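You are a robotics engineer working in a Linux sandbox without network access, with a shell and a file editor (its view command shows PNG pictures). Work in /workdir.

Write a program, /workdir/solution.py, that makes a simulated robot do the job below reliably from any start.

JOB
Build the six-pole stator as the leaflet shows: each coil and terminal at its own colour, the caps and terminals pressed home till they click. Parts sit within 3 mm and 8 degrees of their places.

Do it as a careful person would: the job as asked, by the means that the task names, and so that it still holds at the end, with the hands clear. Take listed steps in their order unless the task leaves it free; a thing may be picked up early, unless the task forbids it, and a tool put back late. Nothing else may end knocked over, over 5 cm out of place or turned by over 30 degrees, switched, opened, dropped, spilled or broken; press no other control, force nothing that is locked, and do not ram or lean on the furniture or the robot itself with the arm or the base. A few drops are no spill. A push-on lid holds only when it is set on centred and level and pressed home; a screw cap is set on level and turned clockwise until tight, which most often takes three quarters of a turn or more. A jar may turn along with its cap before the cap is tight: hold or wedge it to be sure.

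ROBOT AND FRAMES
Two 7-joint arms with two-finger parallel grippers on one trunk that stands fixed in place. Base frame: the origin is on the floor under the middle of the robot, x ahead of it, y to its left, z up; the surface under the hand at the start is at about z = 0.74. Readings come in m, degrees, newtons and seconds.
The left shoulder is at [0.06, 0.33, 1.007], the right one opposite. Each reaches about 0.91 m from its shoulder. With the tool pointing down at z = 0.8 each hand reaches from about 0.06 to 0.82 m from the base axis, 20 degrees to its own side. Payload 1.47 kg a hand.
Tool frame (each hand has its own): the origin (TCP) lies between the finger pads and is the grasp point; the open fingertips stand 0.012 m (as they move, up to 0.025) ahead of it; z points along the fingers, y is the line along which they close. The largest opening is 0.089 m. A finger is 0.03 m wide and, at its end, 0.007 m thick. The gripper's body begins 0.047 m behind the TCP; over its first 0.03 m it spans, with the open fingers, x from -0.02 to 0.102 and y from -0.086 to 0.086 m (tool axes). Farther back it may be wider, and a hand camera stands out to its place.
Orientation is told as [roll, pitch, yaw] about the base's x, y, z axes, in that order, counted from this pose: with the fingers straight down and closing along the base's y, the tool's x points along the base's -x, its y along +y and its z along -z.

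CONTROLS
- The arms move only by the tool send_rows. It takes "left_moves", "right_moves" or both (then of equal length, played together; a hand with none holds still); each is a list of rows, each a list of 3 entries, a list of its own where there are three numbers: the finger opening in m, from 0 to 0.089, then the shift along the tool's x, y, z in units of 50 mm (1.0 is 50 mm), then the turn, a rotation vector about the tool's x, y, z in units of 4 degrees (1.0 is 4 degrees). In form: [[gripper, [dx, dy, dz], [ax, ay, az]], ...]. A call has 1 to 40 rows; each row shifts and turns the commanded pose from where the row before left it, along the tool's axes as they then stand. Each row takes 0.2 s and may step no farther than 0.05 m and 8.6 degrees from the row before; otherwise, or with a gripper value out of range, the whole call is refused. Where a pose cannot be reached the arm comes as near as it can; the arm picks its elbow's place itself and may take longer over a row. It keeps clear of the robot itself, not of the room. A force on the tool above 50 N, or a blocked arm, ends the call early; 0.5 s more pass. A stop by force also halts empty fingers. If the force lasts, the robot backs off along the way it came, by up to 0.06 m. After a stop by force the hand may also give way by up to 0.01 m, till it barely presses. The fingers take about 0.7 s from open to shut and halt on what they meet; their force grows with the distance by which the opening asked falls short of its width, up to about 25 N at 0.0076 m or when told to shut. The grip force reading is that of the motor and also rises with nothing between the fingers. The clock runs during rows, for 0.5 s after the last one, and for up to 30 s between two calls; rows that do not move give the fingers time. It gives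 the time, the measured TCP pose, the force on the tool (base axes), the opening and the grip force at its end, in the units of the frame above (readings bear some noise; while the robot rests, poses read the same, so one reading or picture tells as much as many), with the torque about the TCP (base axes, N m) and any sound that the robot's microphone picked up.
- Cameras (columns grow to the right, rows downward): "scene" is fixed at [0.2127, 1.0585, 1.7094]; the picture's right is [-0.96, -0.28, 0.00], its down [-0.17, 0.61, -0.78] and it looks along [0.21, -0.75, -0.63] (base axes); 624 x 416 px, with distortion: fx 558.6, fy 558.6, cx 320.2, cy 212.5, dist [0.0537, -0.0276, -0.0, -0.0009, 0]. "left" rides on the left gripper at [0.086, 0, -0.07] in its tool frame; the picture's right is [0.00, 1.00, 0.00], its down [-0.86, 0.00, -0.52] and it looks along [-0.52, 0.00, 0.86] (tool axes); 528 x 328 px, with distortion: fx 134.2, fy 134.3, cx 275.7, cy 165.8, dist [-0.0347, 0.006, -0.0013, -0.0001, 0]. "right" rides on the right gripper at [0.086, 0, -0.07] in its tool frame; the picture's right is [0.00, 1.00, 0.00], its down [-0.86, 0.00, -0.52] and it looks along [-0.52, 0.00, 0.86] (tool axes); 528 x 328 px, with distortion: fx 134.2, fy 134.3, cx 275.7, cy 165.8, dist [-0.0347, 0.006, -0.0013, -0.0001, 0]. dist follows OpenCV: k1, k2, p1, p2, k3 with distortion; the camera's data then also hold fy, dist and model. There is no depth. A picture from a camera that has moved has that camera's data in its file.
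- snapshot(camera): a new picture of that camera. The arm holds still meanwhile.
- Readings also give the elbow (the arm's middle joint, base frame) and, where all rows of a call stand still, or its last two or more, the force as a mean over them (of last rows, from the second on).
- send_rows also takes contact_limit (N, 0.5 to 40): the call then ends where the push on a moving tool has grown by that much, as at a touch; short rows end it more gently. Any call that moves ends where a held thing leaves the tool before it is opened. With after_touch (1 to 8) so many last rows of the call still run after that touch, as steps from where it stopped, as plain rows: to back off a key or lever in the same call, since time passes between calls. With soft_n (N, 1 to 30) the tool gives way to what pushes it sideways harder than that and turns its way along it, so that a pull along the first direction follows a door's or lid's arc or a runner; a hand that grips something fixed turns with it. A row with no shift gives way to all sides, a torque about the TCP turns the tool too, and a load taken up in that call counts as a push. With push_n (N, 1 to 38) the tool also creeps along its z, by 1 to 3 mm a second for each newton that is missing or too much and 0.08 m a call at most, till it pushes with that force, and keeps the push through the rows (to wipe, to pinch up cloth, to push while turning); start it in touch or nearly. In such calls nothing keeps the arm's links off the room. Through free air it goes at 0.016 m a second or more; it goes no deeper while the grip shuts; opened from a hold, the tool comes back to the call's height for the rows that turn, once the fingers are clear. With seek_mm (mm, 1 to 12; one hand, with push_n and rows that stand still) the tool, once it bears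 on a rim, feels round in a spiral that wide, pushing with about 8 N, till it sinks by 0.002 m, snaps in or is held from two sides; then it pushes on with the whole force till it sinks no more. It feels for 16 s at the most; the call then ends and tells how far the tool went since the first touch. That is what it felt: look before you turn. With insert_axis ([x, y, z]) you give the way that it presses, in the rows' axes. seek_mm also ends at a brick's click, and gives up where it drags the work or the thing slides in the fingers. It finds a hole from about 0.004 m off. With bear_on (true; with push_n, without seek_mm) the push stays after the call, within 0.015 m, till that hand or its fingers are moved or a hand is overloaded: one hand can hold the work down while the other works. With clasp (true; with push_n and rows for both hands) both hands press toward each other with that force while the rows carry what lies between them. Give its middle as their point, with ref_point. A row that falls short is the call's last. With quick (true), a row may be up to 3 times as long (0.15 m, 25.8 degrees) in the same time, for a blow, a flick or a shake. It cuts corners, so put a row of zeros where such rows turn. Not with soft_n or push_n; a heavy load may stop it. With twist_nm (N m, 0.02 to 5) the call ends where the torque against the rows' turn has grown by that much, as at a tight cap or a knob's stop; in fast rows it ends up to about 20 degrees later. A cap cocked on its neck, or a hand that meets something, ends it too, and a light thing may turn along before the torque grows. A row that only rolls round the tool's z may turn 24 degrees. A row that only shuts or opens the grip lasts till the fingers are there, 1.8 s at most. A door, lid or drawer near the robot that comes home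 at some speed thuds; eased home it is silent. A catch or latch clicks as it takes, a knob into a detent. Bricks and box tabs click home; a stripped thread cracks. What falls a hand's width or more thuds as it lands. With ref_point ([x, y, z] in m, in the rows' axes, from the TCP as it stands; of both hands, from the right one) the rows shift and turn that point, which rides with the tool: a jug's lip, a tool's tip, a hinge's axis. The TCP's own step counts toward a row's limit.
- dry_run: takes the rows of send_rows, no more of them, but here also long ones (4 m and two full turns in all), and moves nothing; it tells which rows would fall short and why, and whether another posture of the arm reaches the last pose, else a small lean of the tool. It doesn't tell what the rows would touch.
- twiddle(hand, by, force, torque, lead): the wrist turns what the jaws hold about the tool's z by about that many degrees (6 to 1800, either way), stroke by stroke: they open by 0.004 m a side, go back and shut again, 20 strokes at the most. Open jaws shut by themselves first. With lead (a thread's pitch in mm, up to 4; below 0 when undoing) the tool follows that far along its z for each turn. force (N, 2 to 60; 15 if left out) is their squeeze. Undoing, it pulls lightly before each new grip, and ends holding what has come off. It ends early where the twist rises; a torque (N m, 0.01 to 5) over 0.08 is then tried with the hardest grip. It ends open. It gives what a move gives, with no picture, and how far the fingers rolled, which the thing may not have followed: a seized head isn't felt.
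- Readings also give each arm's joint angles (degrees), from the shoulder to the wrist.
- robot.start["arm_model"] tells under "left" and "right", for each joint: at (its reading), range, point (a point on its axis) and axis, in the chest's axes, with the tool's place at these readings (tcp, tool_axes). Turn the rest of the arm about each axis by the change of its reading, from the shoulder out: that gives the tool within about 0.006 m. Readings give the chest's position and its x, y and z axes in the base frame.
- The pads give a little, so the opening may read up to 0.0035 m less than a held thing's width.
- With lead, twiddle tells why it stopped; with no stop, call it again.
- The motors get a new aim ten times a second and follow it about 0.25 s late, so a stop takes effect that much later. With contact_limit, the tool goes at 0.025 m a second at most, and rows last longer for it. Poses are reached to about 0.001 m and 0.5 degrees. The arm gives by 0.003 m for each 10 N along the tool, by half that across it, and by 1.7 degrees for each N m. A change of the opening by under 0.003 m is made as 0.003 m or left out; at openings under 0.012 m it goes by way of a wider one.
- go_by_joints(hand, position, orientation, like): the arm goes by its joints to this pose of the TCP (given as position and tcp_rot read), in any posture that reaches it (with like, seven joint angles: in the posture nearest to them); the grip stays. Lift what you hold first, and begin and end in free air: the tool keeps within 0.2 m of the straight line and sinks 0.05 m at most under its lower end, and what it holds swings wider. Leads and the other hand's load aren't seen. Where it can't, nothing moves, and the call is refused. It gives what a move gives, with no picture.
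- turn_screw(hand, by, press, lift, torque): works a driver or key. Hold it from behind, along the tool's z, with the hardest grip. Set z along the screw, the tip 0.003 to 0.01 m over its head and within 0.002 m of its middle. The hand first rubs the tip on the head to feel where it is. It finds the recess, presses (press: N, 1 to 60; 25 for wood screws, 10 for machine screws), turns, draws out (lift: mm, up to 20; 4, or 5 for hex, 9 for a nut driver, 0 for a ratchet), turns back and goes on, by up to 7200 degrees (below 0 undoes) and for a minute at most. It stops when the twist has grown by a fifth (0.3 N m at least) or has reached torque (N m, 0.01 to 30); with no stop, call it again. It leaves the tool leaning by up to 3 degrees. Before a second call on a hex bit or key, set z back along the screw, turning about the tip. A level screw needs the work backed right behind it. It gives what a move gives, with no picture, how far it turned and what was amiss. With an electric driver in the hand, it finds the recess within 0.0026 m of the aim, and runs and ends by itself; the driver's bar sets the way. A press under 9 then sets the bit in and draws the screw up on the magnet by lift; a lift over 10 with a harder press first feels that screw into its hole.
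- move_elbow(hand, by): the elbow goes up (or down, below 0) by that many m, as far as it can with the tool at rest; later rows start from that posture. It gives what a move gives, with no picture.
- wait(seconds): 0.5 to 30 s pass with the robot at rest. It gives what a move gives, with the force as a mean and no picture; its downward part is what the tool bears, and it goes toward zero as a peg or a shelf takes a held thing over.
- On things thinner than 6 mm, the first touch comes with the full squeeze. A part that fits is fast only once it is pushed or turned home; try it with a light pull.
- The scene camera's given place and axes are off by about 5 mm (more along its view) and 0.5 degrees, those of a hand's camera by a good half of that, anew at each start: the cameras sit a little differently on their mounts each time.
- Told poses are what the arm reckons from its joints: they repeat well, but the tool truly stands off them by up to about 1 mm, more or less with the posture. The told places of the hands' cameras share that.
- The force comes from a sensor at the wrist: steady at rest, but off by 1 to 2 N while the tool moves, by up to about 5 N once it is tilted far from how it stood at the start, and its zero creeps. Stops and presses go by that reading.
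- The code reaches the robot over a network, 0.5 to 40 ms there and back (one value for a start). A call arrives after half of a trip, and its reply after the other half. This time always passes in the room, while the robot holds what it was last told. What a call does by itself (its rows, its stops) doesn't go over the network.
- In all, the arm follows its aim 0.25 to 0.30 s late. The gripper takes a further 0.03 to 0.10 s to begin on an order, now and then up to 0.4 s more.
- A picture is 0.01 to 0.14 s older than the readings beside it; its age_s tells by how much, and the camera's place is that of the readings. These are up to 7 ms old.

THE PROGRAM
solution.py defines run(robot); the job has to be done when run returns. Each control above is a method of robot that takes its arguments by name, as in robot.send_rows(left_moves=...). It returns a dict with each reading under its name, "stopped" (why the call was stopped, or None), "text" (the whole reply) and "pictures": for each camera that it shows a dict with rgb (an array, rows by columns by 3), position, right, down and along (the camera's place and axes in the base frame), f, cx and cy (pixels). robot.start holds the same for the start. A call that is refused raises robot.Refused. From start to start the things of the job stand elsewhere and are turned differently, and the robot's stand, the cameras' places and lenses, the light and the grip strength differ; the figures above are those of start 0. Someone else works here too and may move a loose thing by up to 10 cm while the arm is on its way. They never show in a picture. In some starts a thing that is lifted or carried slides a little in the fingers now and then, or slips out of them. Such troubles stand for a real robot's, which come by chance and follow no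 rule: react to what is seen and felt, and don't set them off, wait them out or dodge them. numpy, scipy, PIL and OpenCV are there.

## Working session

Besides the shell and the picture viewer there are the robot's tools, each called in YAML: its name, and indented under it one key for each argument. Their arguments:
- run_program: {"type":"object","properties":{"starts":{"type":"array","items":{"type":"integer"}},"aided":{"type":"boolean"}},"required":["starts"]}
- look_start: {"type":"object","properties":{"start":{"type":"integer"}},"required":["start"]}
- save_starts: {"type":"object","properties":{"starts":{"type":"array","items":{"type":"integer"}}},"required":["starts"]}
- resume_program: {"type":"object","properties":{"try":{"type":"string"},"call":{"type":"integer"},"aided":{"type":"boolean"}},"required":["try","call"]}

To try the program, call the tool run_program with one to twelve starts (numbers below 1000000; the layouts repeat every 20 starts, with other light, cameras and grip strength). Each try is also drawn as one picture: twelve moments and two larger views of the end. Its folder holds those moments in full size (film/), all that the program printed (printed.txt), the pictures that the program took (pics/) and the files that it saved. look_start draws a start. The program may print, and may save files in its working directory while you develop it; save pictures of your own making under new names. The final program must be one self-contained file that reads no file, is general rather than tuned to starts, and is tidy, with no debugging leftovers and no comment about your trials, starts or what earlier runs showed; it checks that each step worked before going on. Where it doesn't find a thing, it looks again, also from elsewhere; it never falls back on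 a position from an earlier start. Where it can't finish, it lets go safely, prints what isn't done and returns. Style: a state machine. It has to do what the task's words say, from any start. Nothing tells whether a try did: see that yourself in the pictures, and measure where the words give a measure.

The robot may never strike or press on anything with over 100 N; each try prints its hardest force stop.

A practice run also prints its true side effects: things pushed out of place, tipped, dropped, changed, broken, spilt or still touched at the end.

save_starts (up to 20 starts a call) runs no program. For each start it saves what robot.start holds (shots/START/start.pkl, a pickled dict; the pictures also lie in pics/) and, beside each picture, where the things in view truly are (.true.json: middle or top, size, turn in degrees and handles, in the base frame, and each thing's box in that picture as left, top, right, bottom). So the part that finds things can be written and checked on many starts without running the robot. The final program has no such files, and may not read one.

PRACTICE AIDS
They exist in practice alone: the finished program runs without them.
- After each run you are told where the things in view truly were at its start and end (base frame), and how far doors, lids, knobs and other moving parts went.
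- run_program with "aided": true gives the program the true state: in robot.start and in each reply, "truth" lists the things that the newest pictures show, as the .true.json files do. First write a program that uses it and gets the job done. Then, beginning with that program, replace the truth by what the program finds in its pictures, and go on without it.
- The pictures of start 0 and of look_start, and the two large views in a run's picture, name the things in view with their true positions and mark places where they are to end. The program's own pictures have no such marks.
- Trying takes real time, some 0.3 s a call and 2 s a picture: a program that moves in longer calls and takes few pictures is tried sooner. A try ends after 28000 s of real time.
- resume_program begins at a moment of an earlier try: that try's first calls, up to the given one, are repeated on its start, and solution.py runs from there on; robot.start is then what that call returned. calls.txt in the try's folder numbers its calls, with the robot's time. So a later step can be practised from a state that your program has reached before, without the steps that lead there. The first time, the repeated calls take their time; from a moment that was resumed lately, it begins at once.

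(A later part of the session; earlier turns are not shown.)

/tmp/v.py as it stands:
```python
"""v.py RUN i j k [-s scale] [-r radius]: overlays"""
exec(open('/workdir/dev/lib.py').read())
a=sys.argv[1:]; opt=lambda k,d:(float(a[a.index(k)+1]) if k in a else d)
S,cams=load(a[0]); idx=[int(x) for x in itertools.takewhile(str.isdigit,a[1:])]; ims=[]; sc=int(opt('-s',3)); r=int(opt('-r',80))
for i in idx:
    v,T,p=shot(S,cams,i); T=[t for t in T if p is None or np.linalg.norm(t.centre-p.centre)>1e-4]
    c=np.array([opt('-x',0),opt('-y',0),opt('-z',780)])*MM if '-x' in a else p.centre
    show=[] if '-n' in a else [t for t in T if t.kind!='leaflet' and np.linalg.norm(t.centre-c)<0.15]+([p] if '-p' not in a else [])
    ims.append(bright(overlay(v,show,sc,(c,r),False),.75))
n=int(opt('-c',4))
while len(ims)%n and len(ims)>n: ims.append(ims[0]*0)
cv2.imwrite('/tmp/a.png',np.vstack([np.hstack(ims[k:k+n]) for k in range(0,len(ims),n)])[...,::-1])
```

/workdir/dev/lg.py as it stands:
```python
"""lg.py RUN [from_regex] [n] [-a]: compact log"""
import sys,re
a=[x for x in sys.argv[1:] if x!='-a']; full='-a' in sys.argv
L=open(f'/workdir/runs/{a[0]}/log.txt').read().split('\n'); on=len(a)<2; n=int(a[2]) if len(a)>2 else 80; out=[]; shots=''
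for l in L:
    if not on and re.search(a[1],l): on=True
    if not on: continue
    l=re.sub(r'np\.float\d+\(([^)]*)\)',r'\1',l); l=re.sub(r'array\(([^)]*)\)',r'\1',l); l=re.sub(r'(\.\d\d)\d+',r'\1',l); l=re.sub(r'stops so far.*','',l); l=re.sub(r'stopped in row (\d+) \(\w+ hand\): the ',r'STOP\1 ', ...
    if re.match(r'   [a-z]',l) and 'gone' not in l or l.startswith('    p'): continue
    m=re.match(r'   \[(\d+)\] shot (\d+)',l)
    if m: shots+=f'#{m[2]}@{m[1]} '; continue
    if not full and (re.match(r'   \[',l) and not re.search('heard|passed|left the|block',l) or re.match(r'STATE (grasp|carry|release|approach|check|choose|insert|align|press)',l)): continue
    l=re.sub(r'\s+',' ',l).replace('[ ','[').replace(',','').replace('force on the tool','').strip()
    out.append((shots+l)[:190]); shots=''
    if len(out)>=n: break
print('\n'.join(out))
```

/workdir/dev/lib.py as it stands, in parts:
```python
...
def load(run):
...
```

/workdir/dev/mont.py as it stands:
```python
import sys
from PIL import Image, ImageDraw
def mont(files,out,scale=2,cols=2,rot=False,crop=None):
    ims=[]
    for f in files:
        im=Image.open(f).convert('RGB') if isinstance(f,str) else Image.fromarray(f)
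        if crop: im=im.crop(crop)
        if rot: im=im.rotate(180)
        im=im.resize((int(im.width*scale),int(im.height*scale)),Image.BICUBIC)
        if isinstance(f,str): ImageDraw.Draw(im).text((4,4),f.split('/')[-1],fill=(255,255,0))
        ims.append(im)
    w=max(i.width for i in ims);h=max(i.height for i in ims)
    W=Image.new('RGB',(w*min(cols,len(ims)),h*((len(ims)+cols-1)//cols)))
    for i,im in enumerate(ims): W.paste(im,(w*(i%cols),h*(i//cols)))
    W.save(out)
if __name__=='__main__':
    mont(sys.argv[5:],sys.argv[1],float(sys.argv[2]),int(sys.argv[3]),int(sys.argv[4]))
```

View /tmp/a.png

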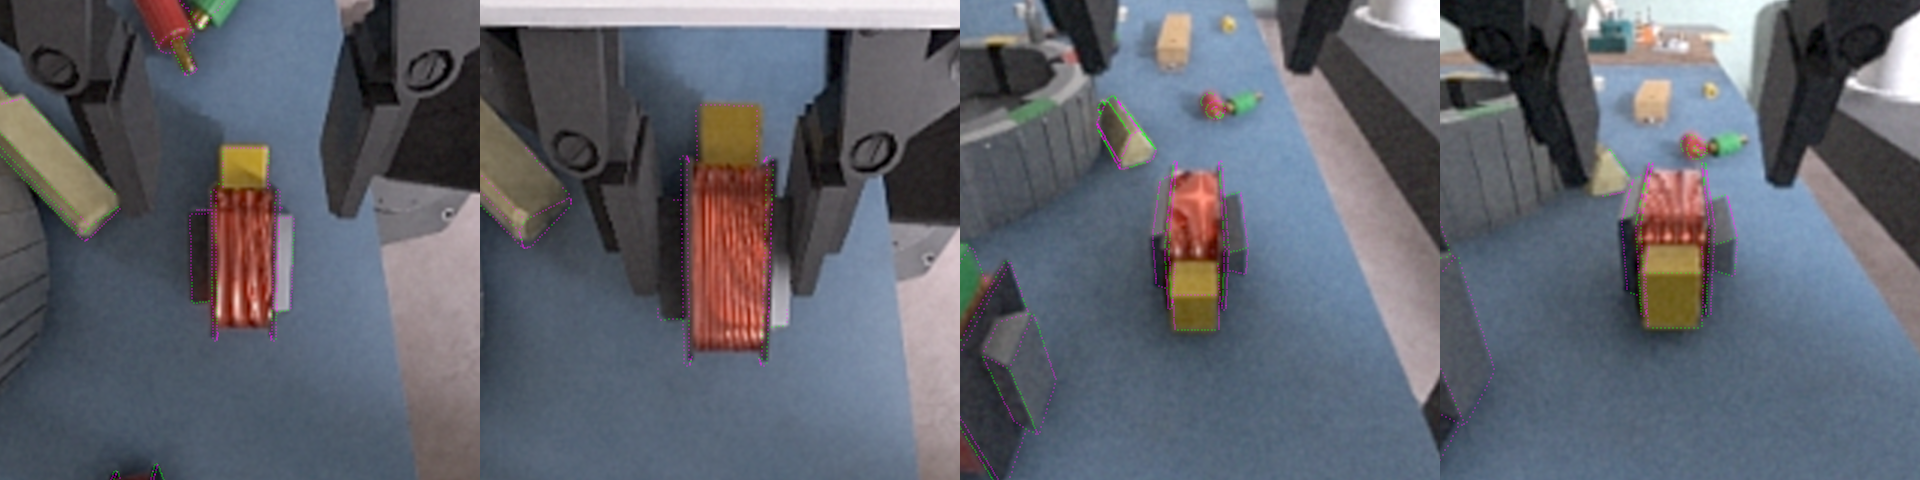

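```bash
cd /workdir; F="grep -v ^guess\|^refined\|^peck\|^press\|base\|^check\|^missing\|^STATE.se\|^STATE.dr"; python3 dev/lg.py 017_start100 'plan yellow coil +70' 14 | $F | cut -c1-170; echo ...; python3 dev/lg.py 017_start100 'FORCED DROP green coil \[ *-58' 400 | $F | cut -c1-170 | head -40
```

```text
...
FORCED DROP green coil [-58.6 30.9 106.7]
#63@273 #64@275 #65@277 #66@279 guess green coil 545.6 -45.0 95.2 yaw -52.8 tilt 72.5 0.14
#67@283 #68@286 #69@289 #70@292 #71@295 #72@298 guess green coil 557.2 -35.6 82.2 yaw -35.7 tilt 66.2 0.11
#73@305 #74@308 #75@311 #76@314 #77@317 #78@322 guess green coil 553.9 -37.8 83.0 yaw -41.8 tilt 69.2 0.13
#79@329 #80@332 #81@335 #82@338 #83@340 #84@346 guess green coil 680.5 -209.9 19.9 yaw 111.0 tilt 90.0 0.18
found green coil 680.5 -209.9 19.9 yaw 111.0 tilt 90.0 0.18
plan green coil 679.8 -213.4 14.5 yaw 109.0 tilt 87.9 right None cost 8.4 pick [-0. 42.9 -71. ] goal [461.3 -441.3 740. ] [0. -45. -156.4]
#85@353 gone green coil 679.8 -213.4 14.5 yaw 109.0 tilt 87.9 -0.20 1188.60
#86@356 #87@358 #88@360 #89@362 guess green coil 433.1 148.3 17.0 yaw -85.8 tilt 90.0 0.20
found green coil 433.1 148.3 17.0 yaw -85.8 tilt 90.0 0.20
plan green coil 435.1 148.3 18.7 yaw -82.5 tilt 93.6 left None cost 16.6 pick [0.2 33.6 97.6] goal [423.5 74. 757. ] [0. 30. -90.]
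#90@369 gone green coil 435.1 148.3 18.7 yaw -82.5 tilt 93.6 -0.93 841.75
#91@371 #92@374 #93@376 #94@379 guess green coil 504.3 -48.0 0.0 yaw 135.6 tilt 0.0 0.26
found green coil 515.6 -33.4 17.0 yaw 162.3 tilt 90.0 0.21
plan wedge 539.0 91.6 0.0 yaw -47.6 tilt 0.0 left None cost 0.0 pick [0. -0. 132.4] goal [423.1 40. 740. ] [0. -0. 180.]
#95@382 #96@384 refined [(1.49 0.58) (1.05 0.23) (1.29 0.38) (1.02 0.22) (1.22 0.3) (1.49 0.58)]
seen wedge 538.6 91.1 -0.0 yaw -47.8 tilt 0.0 0.57 (0.91 895.29) [0.7 0.2]
#97@389 held 0.25 (0.74 544.08) ([-1.2 -0.6 -0. ] [0.2 -0.1 -0. ])
[390] send l t870 n4 [539.4 91. 842.5] [-0.2 0.4 131.8] F [0.3 0.1 -0.1] w 0.0 STOP4 held thing left the tool;
#98@394 #99@396 #100@398 #101@403 guess wedge 538.9 90.6 0.0 yaw -43.3 tilt 0.0 0.90
found wedge 538.9 90.6 0.0 yaw -43.3 tilt 0.0 0.90
plan wedge 538.4 90.3 0.0 yaw -48.5 tilt 0.0 left None cost 0.0 pick [-0. -0. 131.5] goal [423.1 40. 740. ] [0. -0. 180.]
#102@406 #103@408 refined [(1.42 0.54) (1.02 0.23) (1.23 0.34) (1.07 0.27) (1.14 0.25) (1.0 0.19)]
seen wedge 538.1 90.5 -0.0 yaw -47.6 tilt 0.0 0.53 (0.87 877.66) [0.3 1. ]
#104@412 held 0.38 (0.76 565.41) ([-1.2 -0.7 0.6] [0.3 0.  0.1])
NONE green coil 530.0 -0.0 -2.1 yaw 127.3 tilt 70.3
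STATE finish None
```

```bash
cd /workdir; python3 /tmp/v.py 017_start100 63 64 65 66 -r 70 -s 3 -x 520 -y -5 -z 820 -n;  python3 dev/lg.py 017_start100 'FORCED DROP green coil \[ *-58' 22 | cut -c1-100 | tail -19
```

```text
#63@273 #64@275 #65@277 #66@279 guess green coil 545.6 -45.0 95.2 yaw -52.8 tilt 72.5 0.14
guess green coil 721.5 -235.6 -27.0 yaw 68.7 tilt 53.8 0.05
guess green coil 666.2 -207.0 17.0 yaw 133.2 tilt 90.0 -0.03
guess green coil 550.7 -27.8 59.6 yaw 160.4 tilt 68.5 -0.04
guess green coil 674.2 -209.2 17.0 yaw 108.0 tilt 90.0 -0.05
guess green coil 671.2 -212.6 17.0 yaw 109.2 tilt 90.0 -0.06
guess green coil 802.5 -87.4 32.2 yaw -67.3 tilt 37.3 -0.28
guess green coil 787.6 -59.6 59.7 yaw 86.6 tilt 50.3 -0.34
guess green coil 317.6 -99.1 14.9 yaw 156.9 tilt 91.0 -0.38
#67@283 #68@286 #69@289 #70@292 #71@295 #72@298 guess green coil 557.2 -35.6 82.2 yaw -35.7 tilt 66.
guess green coil 678.4 -212.4 19.9 yaw 111.3 tilt 90.0 0.09
guess green coil 694.3 -206.6 17.0 yaw 101.7 tilt 90.0 0.04
guess green coil 686.0 -213.3 19.9 yaw 107.0 tilt 90.0 -0.00
guess green coil 691.9 -203.5 19.9 yaw 95.4 tilt 90.0 -0.07
guess green coil 667.5 -332.6 17.0 yaw -129.3 tilt 90.0 -0.14
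guess green coil 697.9 -226.9 17.0 yaw 82.7 tilt 90.0 -0.22
#73@305 #74@308 #75@311 #76@314 #77@317 #78@322 guess green coil 553.9 -37.8 83.0 yaw -41.8 tilt 69.
missing [('coil' 'green')] [352. -616. 976. 556.] [([0.3 -0.5 -4.1] [-1.4 0.9 2.8]) ([0.8 -2.1 -8.1]
STATE search None
```

View /tmp/a.png

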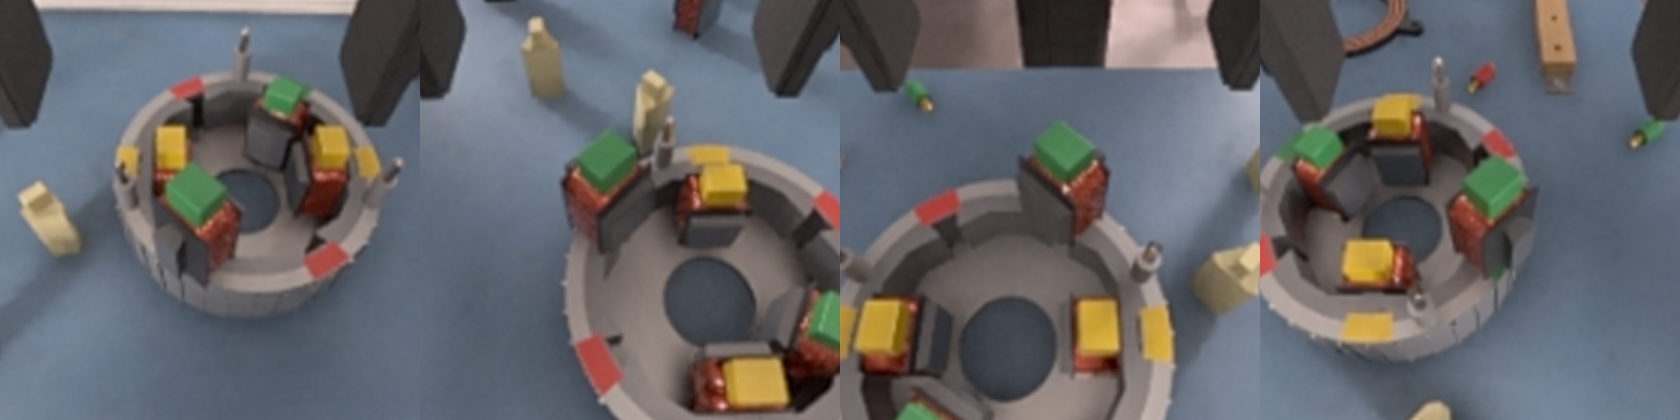

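```bash
cd /workdir; F="grep -v ^guess\|^refined\|^peck\|^press\|base\|^check\|^missing\|^STATE.se\|^STATE.dr\|held"; python3 dev/lg.py 017_start105 'FORCED DROP wedge \[ *53' 400 | sed -E 's/#[0-9]+@[0-9]+ (guess|refined)/\1/' | $F | cut -c1-150 | head -48
```

```text
FORCED DROP wedge [53.3 -0.1 106.5]
#99@428 #100@431 #101@433 guess wedge 527.3 20.2 0.0 yaw 132.1 tilt 0.0 0.85
found wedge 536.0 23.0 65.9 yaw 9.0 tilt 61.8 0.82
plan wedge 534.8 23.9 58.6 yaw 9.4 tilt 56.6 left None cost 3.0 pick [3.7 41.5 -166.3] goal [319.1 122. 740. ] [0. -15. 180.]
#103@437 refined [(1.22 0.35) (1.13 0.21) (1.23 0.34) (1.19 0.38) (1.25 0.34) (1.11 0.24)]
seen wedge 534.1 26.4 71.0 yaw 9.7 tilt 58.6 0.33 (0.91 1341.57) [12.7 133.8]
plan wedge 534.1 26.4 71.0 yaw 9.7 tilt 58.6 left None cost 3.2 pick [-46.8 40.4 131. ] goal [319.1 122. 740. ] [0. -0. -90.]
#105@442 refined [(1.33 0.47) (1.06 0.42) (1.17 0.36) (1.0 0.27) (1.3 0.44) (1.06 0.3)]
seen wedge 528.1 22.0 70.4 yaw 10.8 tilt 56.1 0.47 (0.85 824.42) [7.5 7.7]
plan wedge 528.1 22.0 70.4 yaw 10.8 tilt 56.1 left None cost 3.0 pick [-48.1 33.5 127.1] goal [319.1 122. 740. ] [0. -0. -90.]
#107@447 refined [(1.32 0.46) (1.2 0.43) (1.21 0.39) (1.14 0.36) (1.1 0.35) (1.07 0.33)]
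seen wedge 528.2 21.8 70.1 yaw 12.9 tilt 56.5 0.46 (0.85 846.17) [0.4 1.8]
STATE let_be ('wedge' None)
#109@458 #110@461 #111@466 guess wedge 527.6 23.8 0.0 yaw 3.5 tilt 0.0 0.92
found wedge 539.6 22.7 76.2 yaw 5.9 tilt 72.2 0.77
plan wedge 535.9 24.0 64.8 yaw 8.9 tilt 63.1 left None cost 3.3 pick [-2.5 -48.1 11.7] goal [319.1 122. 740. ] [0. 15. 0.]
#113@471 refined [(1.01 0.29) (0.86 0.27) (1.01 0.34) (0.93 0.3) (1.09 0.37) (0.99 0.37)]
seen wedge 535.8 39.5 69.2 yaw 28.6 tilt 67.7 0.36 (0.72 694.88) [16. 119.2]
plan wedge 535.8 39.5 69.2 yaw 28.6 tilt 67.7 left None cost 4.4 pick [56.5 24.3 -90.8] goal [319.1 122. 740. ] [0. -15. 0.]
#115@476 refined [(0.98 0.33) (1.22 0.37) (1.59 0.67) (0.93 0.29) (1.34 0.49) (1.04 0.31)]
seen wedge 529.5 25.2 62.8 yaw 7.2 tilt 56.1 0.67 (0.90 830.42) [16.9 120.5]
plan wedge 529.5 25.2 62.8 yaw 7.2 tilt 56.1 left None cost 3.0 pick [5.2 40.9 -166.7] goal [319.1 122. 740. ] [0. -15. 180.]
#117@481 refined [(1.39 0.48) (1.22 0.35) (1.32 0.43) (1.18 0.31) (1.29 0.36) (1.27 0.37)]
seen wedge 536.3 25.4 66.4 yaw 9.8 tilt 62.7 0.47 (0.91 1255.92) [7.8 8.8]
plan wedge 536.3 25.4 66.4 yaw 9.8 tilt 62.7 left None cost 3.3 pick [-2.6 47.7 -173.1] goal [319.1 122. 740. ] [0. -15. 180.]
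#119@486 refined [(1.17 0.34) (1.15 0.21) (1.3 0.36) (1.25 0.39) (1.22 0.33) (1.12 0.22)]
seen wedge 529.1 21.2 68.6 yaw 9.4 tilt 52.6 0.36 (0.93 1145.54) [8.6 134.9]
plan wedge 529.1 21.2 68.6 yaw 9.4 tilt 52.6 left None cost 2.7 pick [43.8 -32.7 -51.2] goal [319.1 122. 740. ] [0. -0. 180.]
#121@491 refined [(1.02 0.31) (0.83 0.29) (1.16 0.36) (1.12 0.36) (1.22 0.42) (1.0 0.27)]
seen wedge 524.5 22.1 61.6 yaw 4.7 tilt 53.9 0.42 (0.79 757.45) [8.4 128.9]
plan wedge 524.5 22.1 61.6 yaw 4.7 tilt 53.9 left None cost 2.8 pick [9.3 53.4 -163.8] goal [319.1 122. 740. ] [0. -0. 180.]
#123@496 refined [(1.54 0.59) (1.13 0.22) (1.28 0.4) (1.2 0.29) (1.37 0.42) (1.16 0.29)]
seen wedge 531.6 24.2 62.2 yaw 8.7 tilt 55.0 0.59 (0.94 928.24) [7.4 4.5]
plan wedge 531.6 24.2 62.2 yaw 8.7 tilt 55.0 left None cost 2.9 pick [2.4 55. -168.4] goal [319.1 122. 740. ] [0. -0. 180.]
#125@500 refined [(1.4 0.48) (1.1 0.23) (1.25 0.31) (1.22 0.38) (1.25 0.35) (1.15 0.27)]
seen wedge 535.8 24.5 63.7 yaw 9.5 tilt 60.9 0.48 (0.91 1024.12) [4.5 6.6]
plan wedge 535.8 24.5 63.7 yaw 9.5 tilt 60.9 left None cost 3.2 pick [5.3 45.7 -164.6] goal [319.1 122. 740. ] [0. -15. 180.]
#127@504 refined [(1.51 0.56) (1.13 0.22) (1.27 0.4) (1.16 0.38) (1.21 0.32) (1.22 0.32)]
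seen wedge 532.4 24.0 61.0 yaw 8.8 tilt 54.2 0.55 (0.95 1107.34) [4.4 8.6]
plan wedge 532.4 24.0 61.0 yaw 8.8 tilt 54.2 left None cost 2.8 pick [-1. 54.2 -172.5] goal [319.1 122. 740. ] [0. -0. 180.]
#129@508 refined [(1.45 0.53) (1.1 0.24) (1.28 0.35) (1.23 0.39) (1.25 0.35) (1.12 0.23)]
seen wedge 535.7 24.2 64.1 yaw 9.5 tilt 60.3 0.53 (0.91 1043.92) [4.6 7.5]
plan wedge 535.7 24.2 64.1 yaw 9.5 tilt 60.3 left None cost 3.2 pick [4. 45.2 -166. ] goal [319.1 122. 740. ] [0. -15. 180.]
#131@513 refined [(1.53 0.58) (1.15 0.22) (1.24 0.37) (1.29 0.41) (1.27 0.35) (1.22 0.33)]
seen wedge 532.5 24.1 60.6 yaw 8.9 tilt 54.4 0.57 (0.95 1113.74) [4.7 7.8]
plan wedge 532.5 24.1 60.6 yaw 8.9 tilt 54.4 left None cost 2.9 pick [-54.4 -1.2 98. ] goal [319.1 122. 740. ] [0. -0. 90.]
#133@518 refined [(1.48 0.64) (0.92 0.27) (1.11 0.37) (1.17 0.39) (1.28 0.42) (0.97 0.37)]
seen wedge 531.5 21.6 61.0 yaw 10.2 tilt 56.9 0.63 (0.84 809.80) [2.8 4. ]
```

```bash
cd /workdir; python3 /tmp/v.py 017_start105 98 99 100 101 103 115 123 133 -r 60 -s 4 -x 510 -y 20 -z 820 -n; python3 - <<'E'
exec(open('/workdir/dev/lib.py').read())
S,cams=load('017_start105')
print([(t['centre'],t['yaw'],t['size']) for t in S[101]['truth'] if 'wedge' in t['name']][:6])
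E
```

```text
[([0.507, 0.019, 0.815], 14.0, [0.02, 0.027, 0.068]), ([0.534, 0.157, 0.774], -163.0, [0.02, 0.027, 0.068]), ([0.289, -0.006, 0.774], -27.0, [0.02, 0.027, 0.068]), ([0.306, 0.445, 0.774], -65.0, [0.02, 0.027, 0.068]), ([0.333, 0.255, 0.748], -121.0, [0.02, 0.027, 0.068]), ([0.596, 0.125, 0.774], -67.0, [0.02, 0.027, 0.068])]
```

View /tmp/a.png

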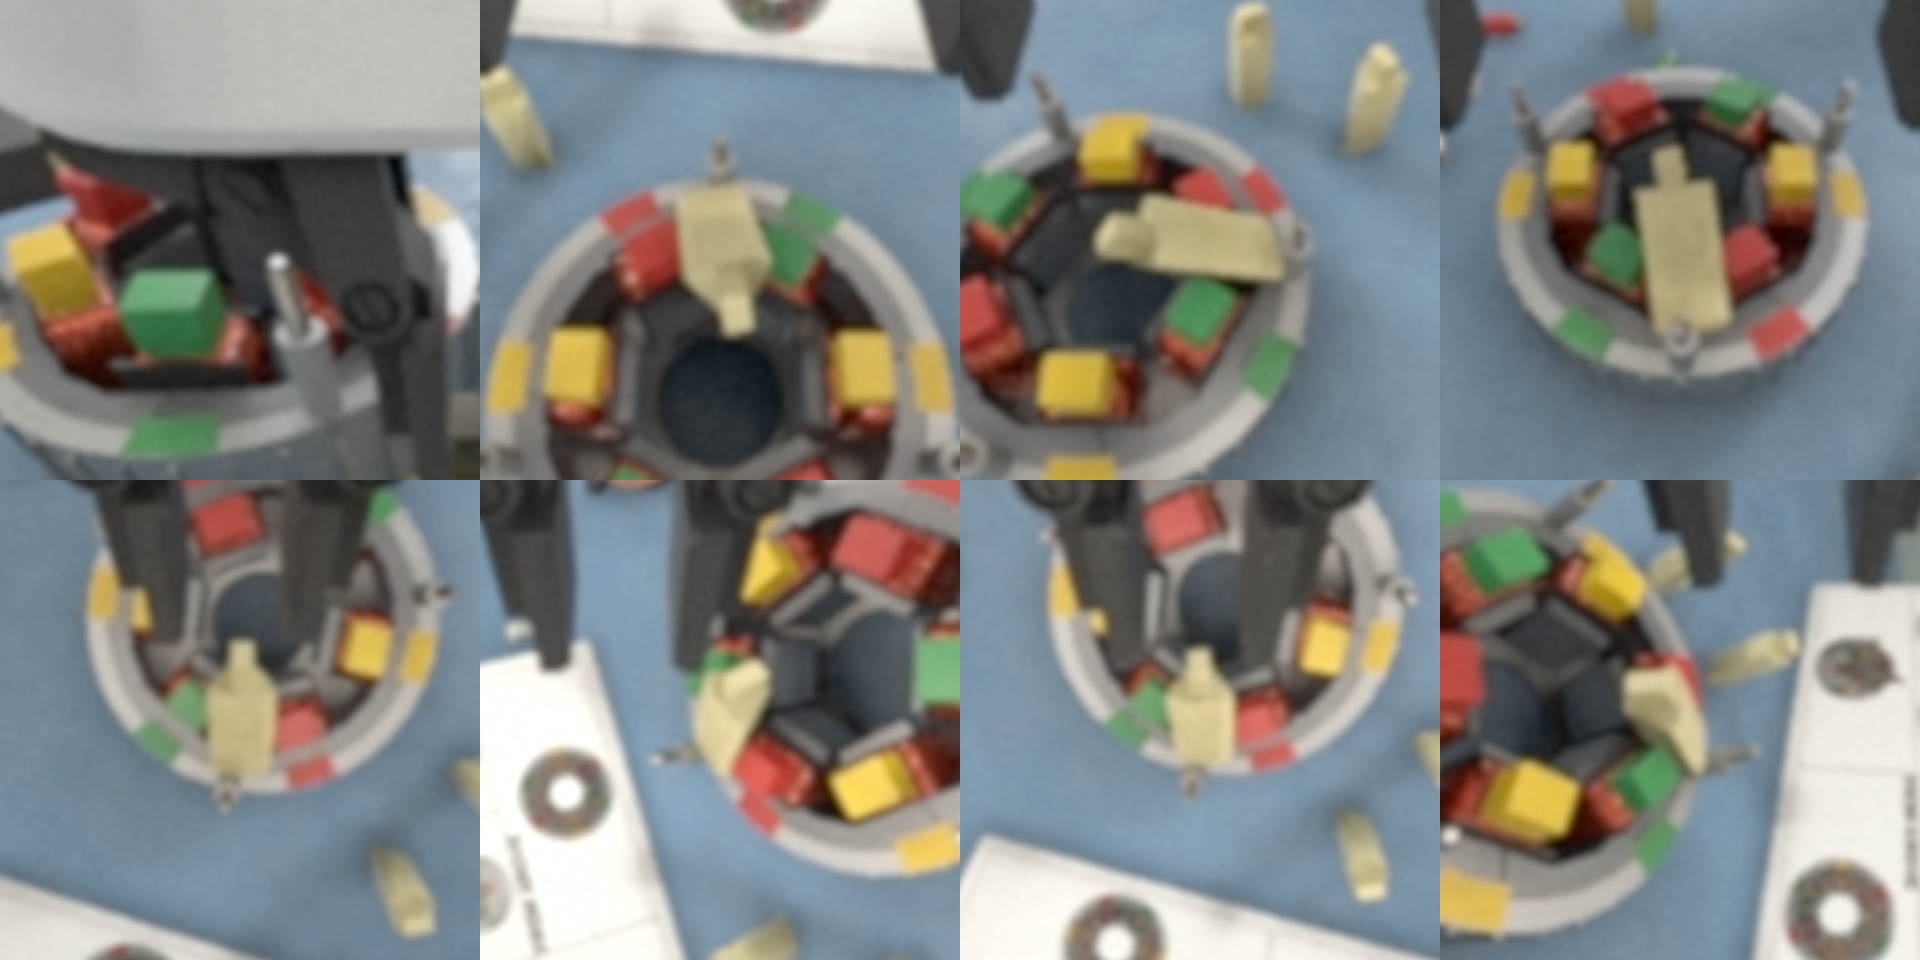

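```bash
cd /workdir; F="grep -v ^guess\|^refined\|^peck\|^press\|base\|^check\|^missing\|^STATE.se\|^STATE.dr\|held\s0"; L(){ python3 dev/lg.py $1 "$2" 600 | sed -E 's/^(#[0-9]+@[0-9]+ )+(guess|refined)/\2/' | $F | sed -E 's/Step\([^)]*\)/SEAT/; s/ goal.*//' | cut -c1-130 | head -$3; }; L 017_start105 'FORCED DROP wedge \[ *-53' 60;  echo; L 017_start109 'FORCED DROP cap' 16
```

```text
FORCED DROP wedge [-53. 0.3 106.7]
found wedge 398.9 14.8 52.5 yaw -61.6 tilt 8.0 0.74
plan wedge 405.3 18.8 51.9 yaw -168.5 tilt 0.7 left None cost 0.0 pick [-0.1 -0.7 11.5]
seen wedge 393.7 14.9 58.9 yaw 60.7 tilt 7.1 0.34 (0.88 1111.55) [14.2 131.1]
plan wedge 393.7 14.9 58.9 yaw 60.7 tilt 7.1 left None cost 0.0 pick [-5.4 -4.6 -119.3]
seen wedge 405.7 18.7 55.5 yaw -168.1 tilt 2.2 0.51 (0.83 905.51) [13.1 131.4]
plan wedge 405.7 18.7 55.5 yaw -168.1 tilt 2.2 left None cost 0.0 pick [-2. 0.8 11.9]
seen wedge 394.1 17.0 56.6 yaw -168.2 tilt 8.2 0.39 (0.85 1032.13) [11.8 7.8]
plan wedge 394.1 17.0 56.6 yaw -168.2 tilt 8.2 left None cost 0.0 pick [0.2 8.2 11.8]
seen wedge 394.7 15.4 57.4 yaw -170.5 tilt 8.8 0.33 (0.84 914.55) [2. 2.5]
plan wedge 319.4 121.7 0.0 yaw 0.0 tilt 0.0 left SEAT cost 0.0 pick [0. -0. 180.]
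seen wedge 305.7 121.2 -0.0 yaw -4.4 tilt 0.0 0.42 (0.89 893.58) [13.7 4.4]
plan wedge 305.7 121.2 -0.0 yaw -4.4 tilt 0.0 left SEAT cost 0.0 pick [-0. -0. 175.6]
seen wedge 306.0 120.5 -0.0 yaw 0.5 tilt 0.0 0.48 (0.90 891.35) [0.7 4.9]
STATE note_seated ('wedge' 180)
plan wedge 305.8 444.1 0.0 yaw -65.3 tilt 0.0 left SEAT cost 0.0 pick [-0. 0. 114.7]
seen wedge 305.8 444.1 0.0 yaw -63.9 tilt 0.0 0.56 (0.89 888.42) [0. 1.4]
STATE note_seated ('wedge' 240)
plan wedge 361.9 236.6 9.0 yaw -31.1 tilt 88.5 left None cost 16.5 pick [-1.5 0. -121.1]
seen wedge 361.4 238.3 11.7 yaw -29.7 tilt 92.2 0.79 (0.94 1665.06) [3.2 3.9]
plan wedge 344.7 182.4 8.8 yaw -180.0 tilt 90.0 left None cost 7.5 pick [-0. 60. -0.]
seen wedge 346.5 184.6 8.9 yaw 178.8 tilt 87.2 0.83 (0.92 1317.47) [2.9 3. ]
plan wedge 378.2 180.9 0.0 yaw -90.0 tilt 0.0 left SEAT cost 0.0 pick [0. -0. 90.]
seen wedge 376.5 182.2 0.0 yaw -90.1 tilt 0.0 0.58 (0.90 899.26) [2.1 0.1]
[819] send l t1603 n12 [444.8 87.2 929.5] [-2.8 -1.3 105.2] F [0.5 -0.1 0.1] w 32.8 heard: thud
FORCED DROP wedge [-21.4 70.8 107.7]
found wedge 443.8 124.7 8.8 yaw -87.6 tilt 90.0 0.95
plan wedge 443.7 125.1 8.4 yaw -88.5 tilt 89.1 left None cost 6.4 pick [-0. 59.1 91.5]
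seen wedge 443.4 127.5 9.7 yaw -88.7 tilt 86.9 0.76 (0.94 1331.39) [2.8 2.3]
STATE let_be ('wedge' None)
found wedge 447.9 122.9 8.8 yaw -83.1 tilt 90.0 0.96
plan wedge 448.4 123.2 8.6 yaw -82.9 tilt 89.0 left None cost 8.4 pick [-0. 59. 97.1]
seen wedge 448.1 125.4 10.2 yaw -82.9 tilt 87.3 0.81 (0.95 1332.48) [2.8 1.9]
plan wedge 458.8 203.1 0.0 yaw 30.0 tilt 0.0 left SEAT cost 0.0 pick [0. -0. -150.]
seen wedge 456.5 204.7 -0.0 yaw 29.0 tilt 0.0 0.50 (0.83 890.85) [2.8 1. ]
STATE note_seated ('wedge' 300)
plan ring 508.8 -213.3 0.0 yaw 4.9 tilt 0.0 right SEAT cost 0.7 pick [0. 0. -29.1]
seen ring 508.8 -213.5 0.0 yaw 5.0 tilt 0.0 0.51 (-0.25 7023.75) [0.2 0.1]
found ring 538.2 -270.2 0.0 yaw 13.5 tilt 0.0 0.71
plan ring 538.5 -270.9 -0.0 yaw 13.0 tilt 0.0 right SEAT cost 0.0 pick [0. -0. -21.]
seen ring 538.5 -270.7 -0.0 yaw 13.0 tilt 0.0 0.96 (0.75 6917.35) [0.3 0. ]
#231@934 tight 0.94 ([0.2 -0.5 -2. ] [0.4 -0.  1.2])
STATE note_seated ('ring' 0)
plan cap 407.0 -126.8 0.1 yaw -4.2 tilt 0.0 right SEAT cost 0.3 pick [-0. -0. -4.2]
seen cap 407.3 -127.0 0.0 yaw -3.5 tilt 0.0 0.83 (0.95 272.06) [0.4 0.6]
[979] send r t1907 n10 [545.6 20.8 862.9] [0.1 -0.5 0.1] F [-1.9 -2.5 12.5] w 0.0 heard: snap
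STATE note_seated ('cap' 0)
plan cap 735.1 -179.8 0.0 yaw 12.5 tilt 0.0 right SEAT cost 0.4 pick [-0. -0. 72.5]
seen cap 734.9 -179.6 0.0 yaw 12.0 tilt 0.0 0.86 (0.95 269.98) [0.2 0.5]
[996] send r t1942 n21 [418.8 79.8 885.5] [-0.4 -0.1 112.2] F [-0.1 -0.9 -0.6] w 39.5 heard: thud
FORCED DROP cap [-54.1 70.2 114.8]
found cap 410.6 87.6 7.5 yaw 12.4 tilt 90.0 0.82
plan cap 394.7 -326.3 0.0 yaw -18.4 tilt 0.0 right SEAT cost 0.3 pick [-0. 0. -18.4]
seen cap 395.4 -326.4 0.0 yaw -20.4 tilt 0.0 0.88 (0.96 271.97) [0.7 2. ]
[1041] send r t2033 n10 [441. 90.6 862.6] [-0.9 -0.2 120.0] F [-0.9 -1.5 21.3] w 0.0 heard: snap
STATE note_seated ('cap' 112)
plan green terminal 361.8 0.7 7.0 yaw -19.0 tilt 90.0 right None cost 4.4 pick [-0. 30. 161.]
seen green terminal 362.7 1.2 7.0 yaw -15.8 tilt 90.0 0.77 (0.86 409.68) [1. 3.1]
NONE cap 411.0 88.3 7.5 yaw 24.3 tilt 90.0
found cap 404.0 86.6 0.0 yaw 3.4 tilt 0.0 0.87

FORCED DROP cap [-12.4 -16. 115.5]
found cap 272.4 -202.1 111.3 yaw -85.3 tilt 86.2 0.55
plan cap 292.7 -332.8 0.0 yaw -8.4 tilt 0.0 right SEAT cost 0.3 pick [0. -0. 21.6]
#162@720 gone cap 269.5 -204.4 112.3 yaw -105.2 tilt 85.3 -0.50 135.25
found cap 192.6 -433.6 0.0 yaw 12.3 tilt 0.0 0.41
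plan cap 292.7 -332.8 0.0 yaw -8.4 tilt 0.0 right SEAT cost 0.3 pick [0. -0. 21.6]
seen cap 293.7 -333.2 0.1 yaw -15.8 tilt 0.0 0.71 (0.95 310.29) [1. 7.4]
STATE note_seated ('cap' 112)
plan cap 192.6 -418.0 0.0 yaw 12.8 tilt 0.0 right SEAT cost 2.5 pick [0. -15. 132.8]
seen cap 193.0 -406.6 0.0 yaw 8.4 tilt 0.0 0.11 (-0.04 318.23) [11.5 4.3]
found cap 195.4 -120.5 7.5 yaw 91.1 tilt 90.0 0.40
plan cap 196.3 -122.0 7.5 yaw 84.4 tilt 90.0 right None cost 14.2 pick [-0. 0. 84.4]
seen cap 184.1 -136.2 7.5 yaw 93.6 tilt 90.0 0.09 (0.72 346.47) [18.7 9.2]
found cap 191.7 -304.3 0.0 yaw -22.2 tilt 0.0 0.19
plan cap 193.2 -299.2 0.1 yaw -35.8 tilt 0.0 right SEAT cost 3.2 pick [0. -30. 174.2]
#184@810 gone cap 193.2 -299.2 0.1 yaw -35.8 tilt 0.0 -0.26 141.38
```

```bash
cd /workdir; python3 dev/lg.py 017_start105 'found cap +404' 40 -a | grep -v '^guess\|^refined\|^missing' | sed -E 's/Step\([^)]*\)/SEAT/' | cut -c1-150 | head -16; grep -n 'STATE let_be' -B2 runs/017_start105/log.txt | grep send | cut -c1-160 | tail -6; python3 - <<'E'
exec(open('/workdir/dev/lib.py').read())
S,cams=load('017_start105')
print([(i,s['tag']) for i,s in enumerate(S) if s.get('part') and s['part'][0]=='cap' and s['tag']=='approach'][-4:])
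E
```

```text
found cap 404.0 86.6 0.0 yaw 3.4 tilt 0.0 0.87
STATE choose None
plan cap 404.1 86.5 0.0 yaw 2.5 tilt 0.0 right SEAT cost 1.7 pick [-0. -0. -27.5] goal [440.7 -50.1 824. ] [0. -0. 98.1]
STATE approach ('cap' -112)
[1075] send r t2107 n13 [394.7 91.7 880.5] [0.1 0.1 -27.3] F [0.1 -0.7 -0.8] w 28.9
[1076] send r t2108 n4 [394.6 91.2 865.2] [0.0 0.2 -27.3] F [0.0 -0.7 -0.6] w 28.9
2121-   [843] send l t1654 n7 [441.7 202.1 772.7] [-1.2, 57.0, 90.2] F [0.2, -0.5, 0.7] w 29.9 
2122-   [844] send l t1656 n3 [445.3 203.9 777.5] [-2.2, 57.2, 89.5] F [2.0, 1.7, 10.2] w 0.0 
2703-   [1083] send r t2116 n1 [395.4  93.5 770.6] [0.1, 0.1, -27.8] F [-0.1, -0.9, -0.6] w 28.9 
2704-   [1084] send r t2117 n3 [395.4  93.5 770.6] [0.1, 0.1, -27.8] F [0.1, -0.9, -0.4] w 19.5 
2792-   [1106] send r t2157 n1 [397.   94.4 770.2] [0.2, 0.2, -25.7] F [0.0, -0.6, -0.6] w 28.3 
2793-   [1107] send r t2159 n3 [397.   94.4 770.2] [0.3, 0.2, -25.7] F [0.1, -0.5, -0.4] w 19.5 
[(257, 'approach'), (258, 'approach'), (263, 'approach'), (264, 'approach')]
```

```bash
cd /workdir; python3 /tmp/v.py 017_start105 253 254 258 264 -r 50 -s 4; python3 - <<'E'
exec(open('/workdir/dev/lib.py').read())
S,cams=load('017_start105')
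print([(t['centre'],t['yaw'],t['size'],t['foot_top_z']) for t in S[258]['truth'] if 'cap' in t['name']])
E
grep -A3 '\[842\]' runs/017_start105/log.txt | cut -c1-150
```

```text
[([0.546, 0.02, 0.831], -27.0, [0.015, 0.015, 0.015], [0.824, 0.839]), ([0.442, 0.09, 0.831], 24.0, [0.015, 0.015, 0.015], [0.824, 0.839]), ([0.406, 0.086, 0.747], 115.0, [0.015, 0.015, 0.015], [0.738, 0.756])]
   [842] send l t1652 n2 [441.3 223.2 787.2] [-1.3, 57.0, 90.1] F [-0.1, -0.3, 0.9] w 29.9 
   [843] send l t1654 n7 [441.7 202.1 772.7] [-1.2, 57.0, 90.2] F [0.2, -0.5, 0.7] w 29.9 
   [844] send l t1656 n3 [445.3 203.9 777.5] [-2.2, 57.2, 89.5] F [2.0, 1.7, 10.2] w 0.0 
STATE let_be ('wedge', None)Traceback (most recent call last):
  File "/tmp/v.py", line 7, in <module>
    c=np.array([opt('-x',0),opt('-y',0),opt('-z',780)])*MM if '-x' in a else p.centre
                                                                             ^^^^^^^^
AttributeError: 'NoneType' object has no attribute 'centre'
```

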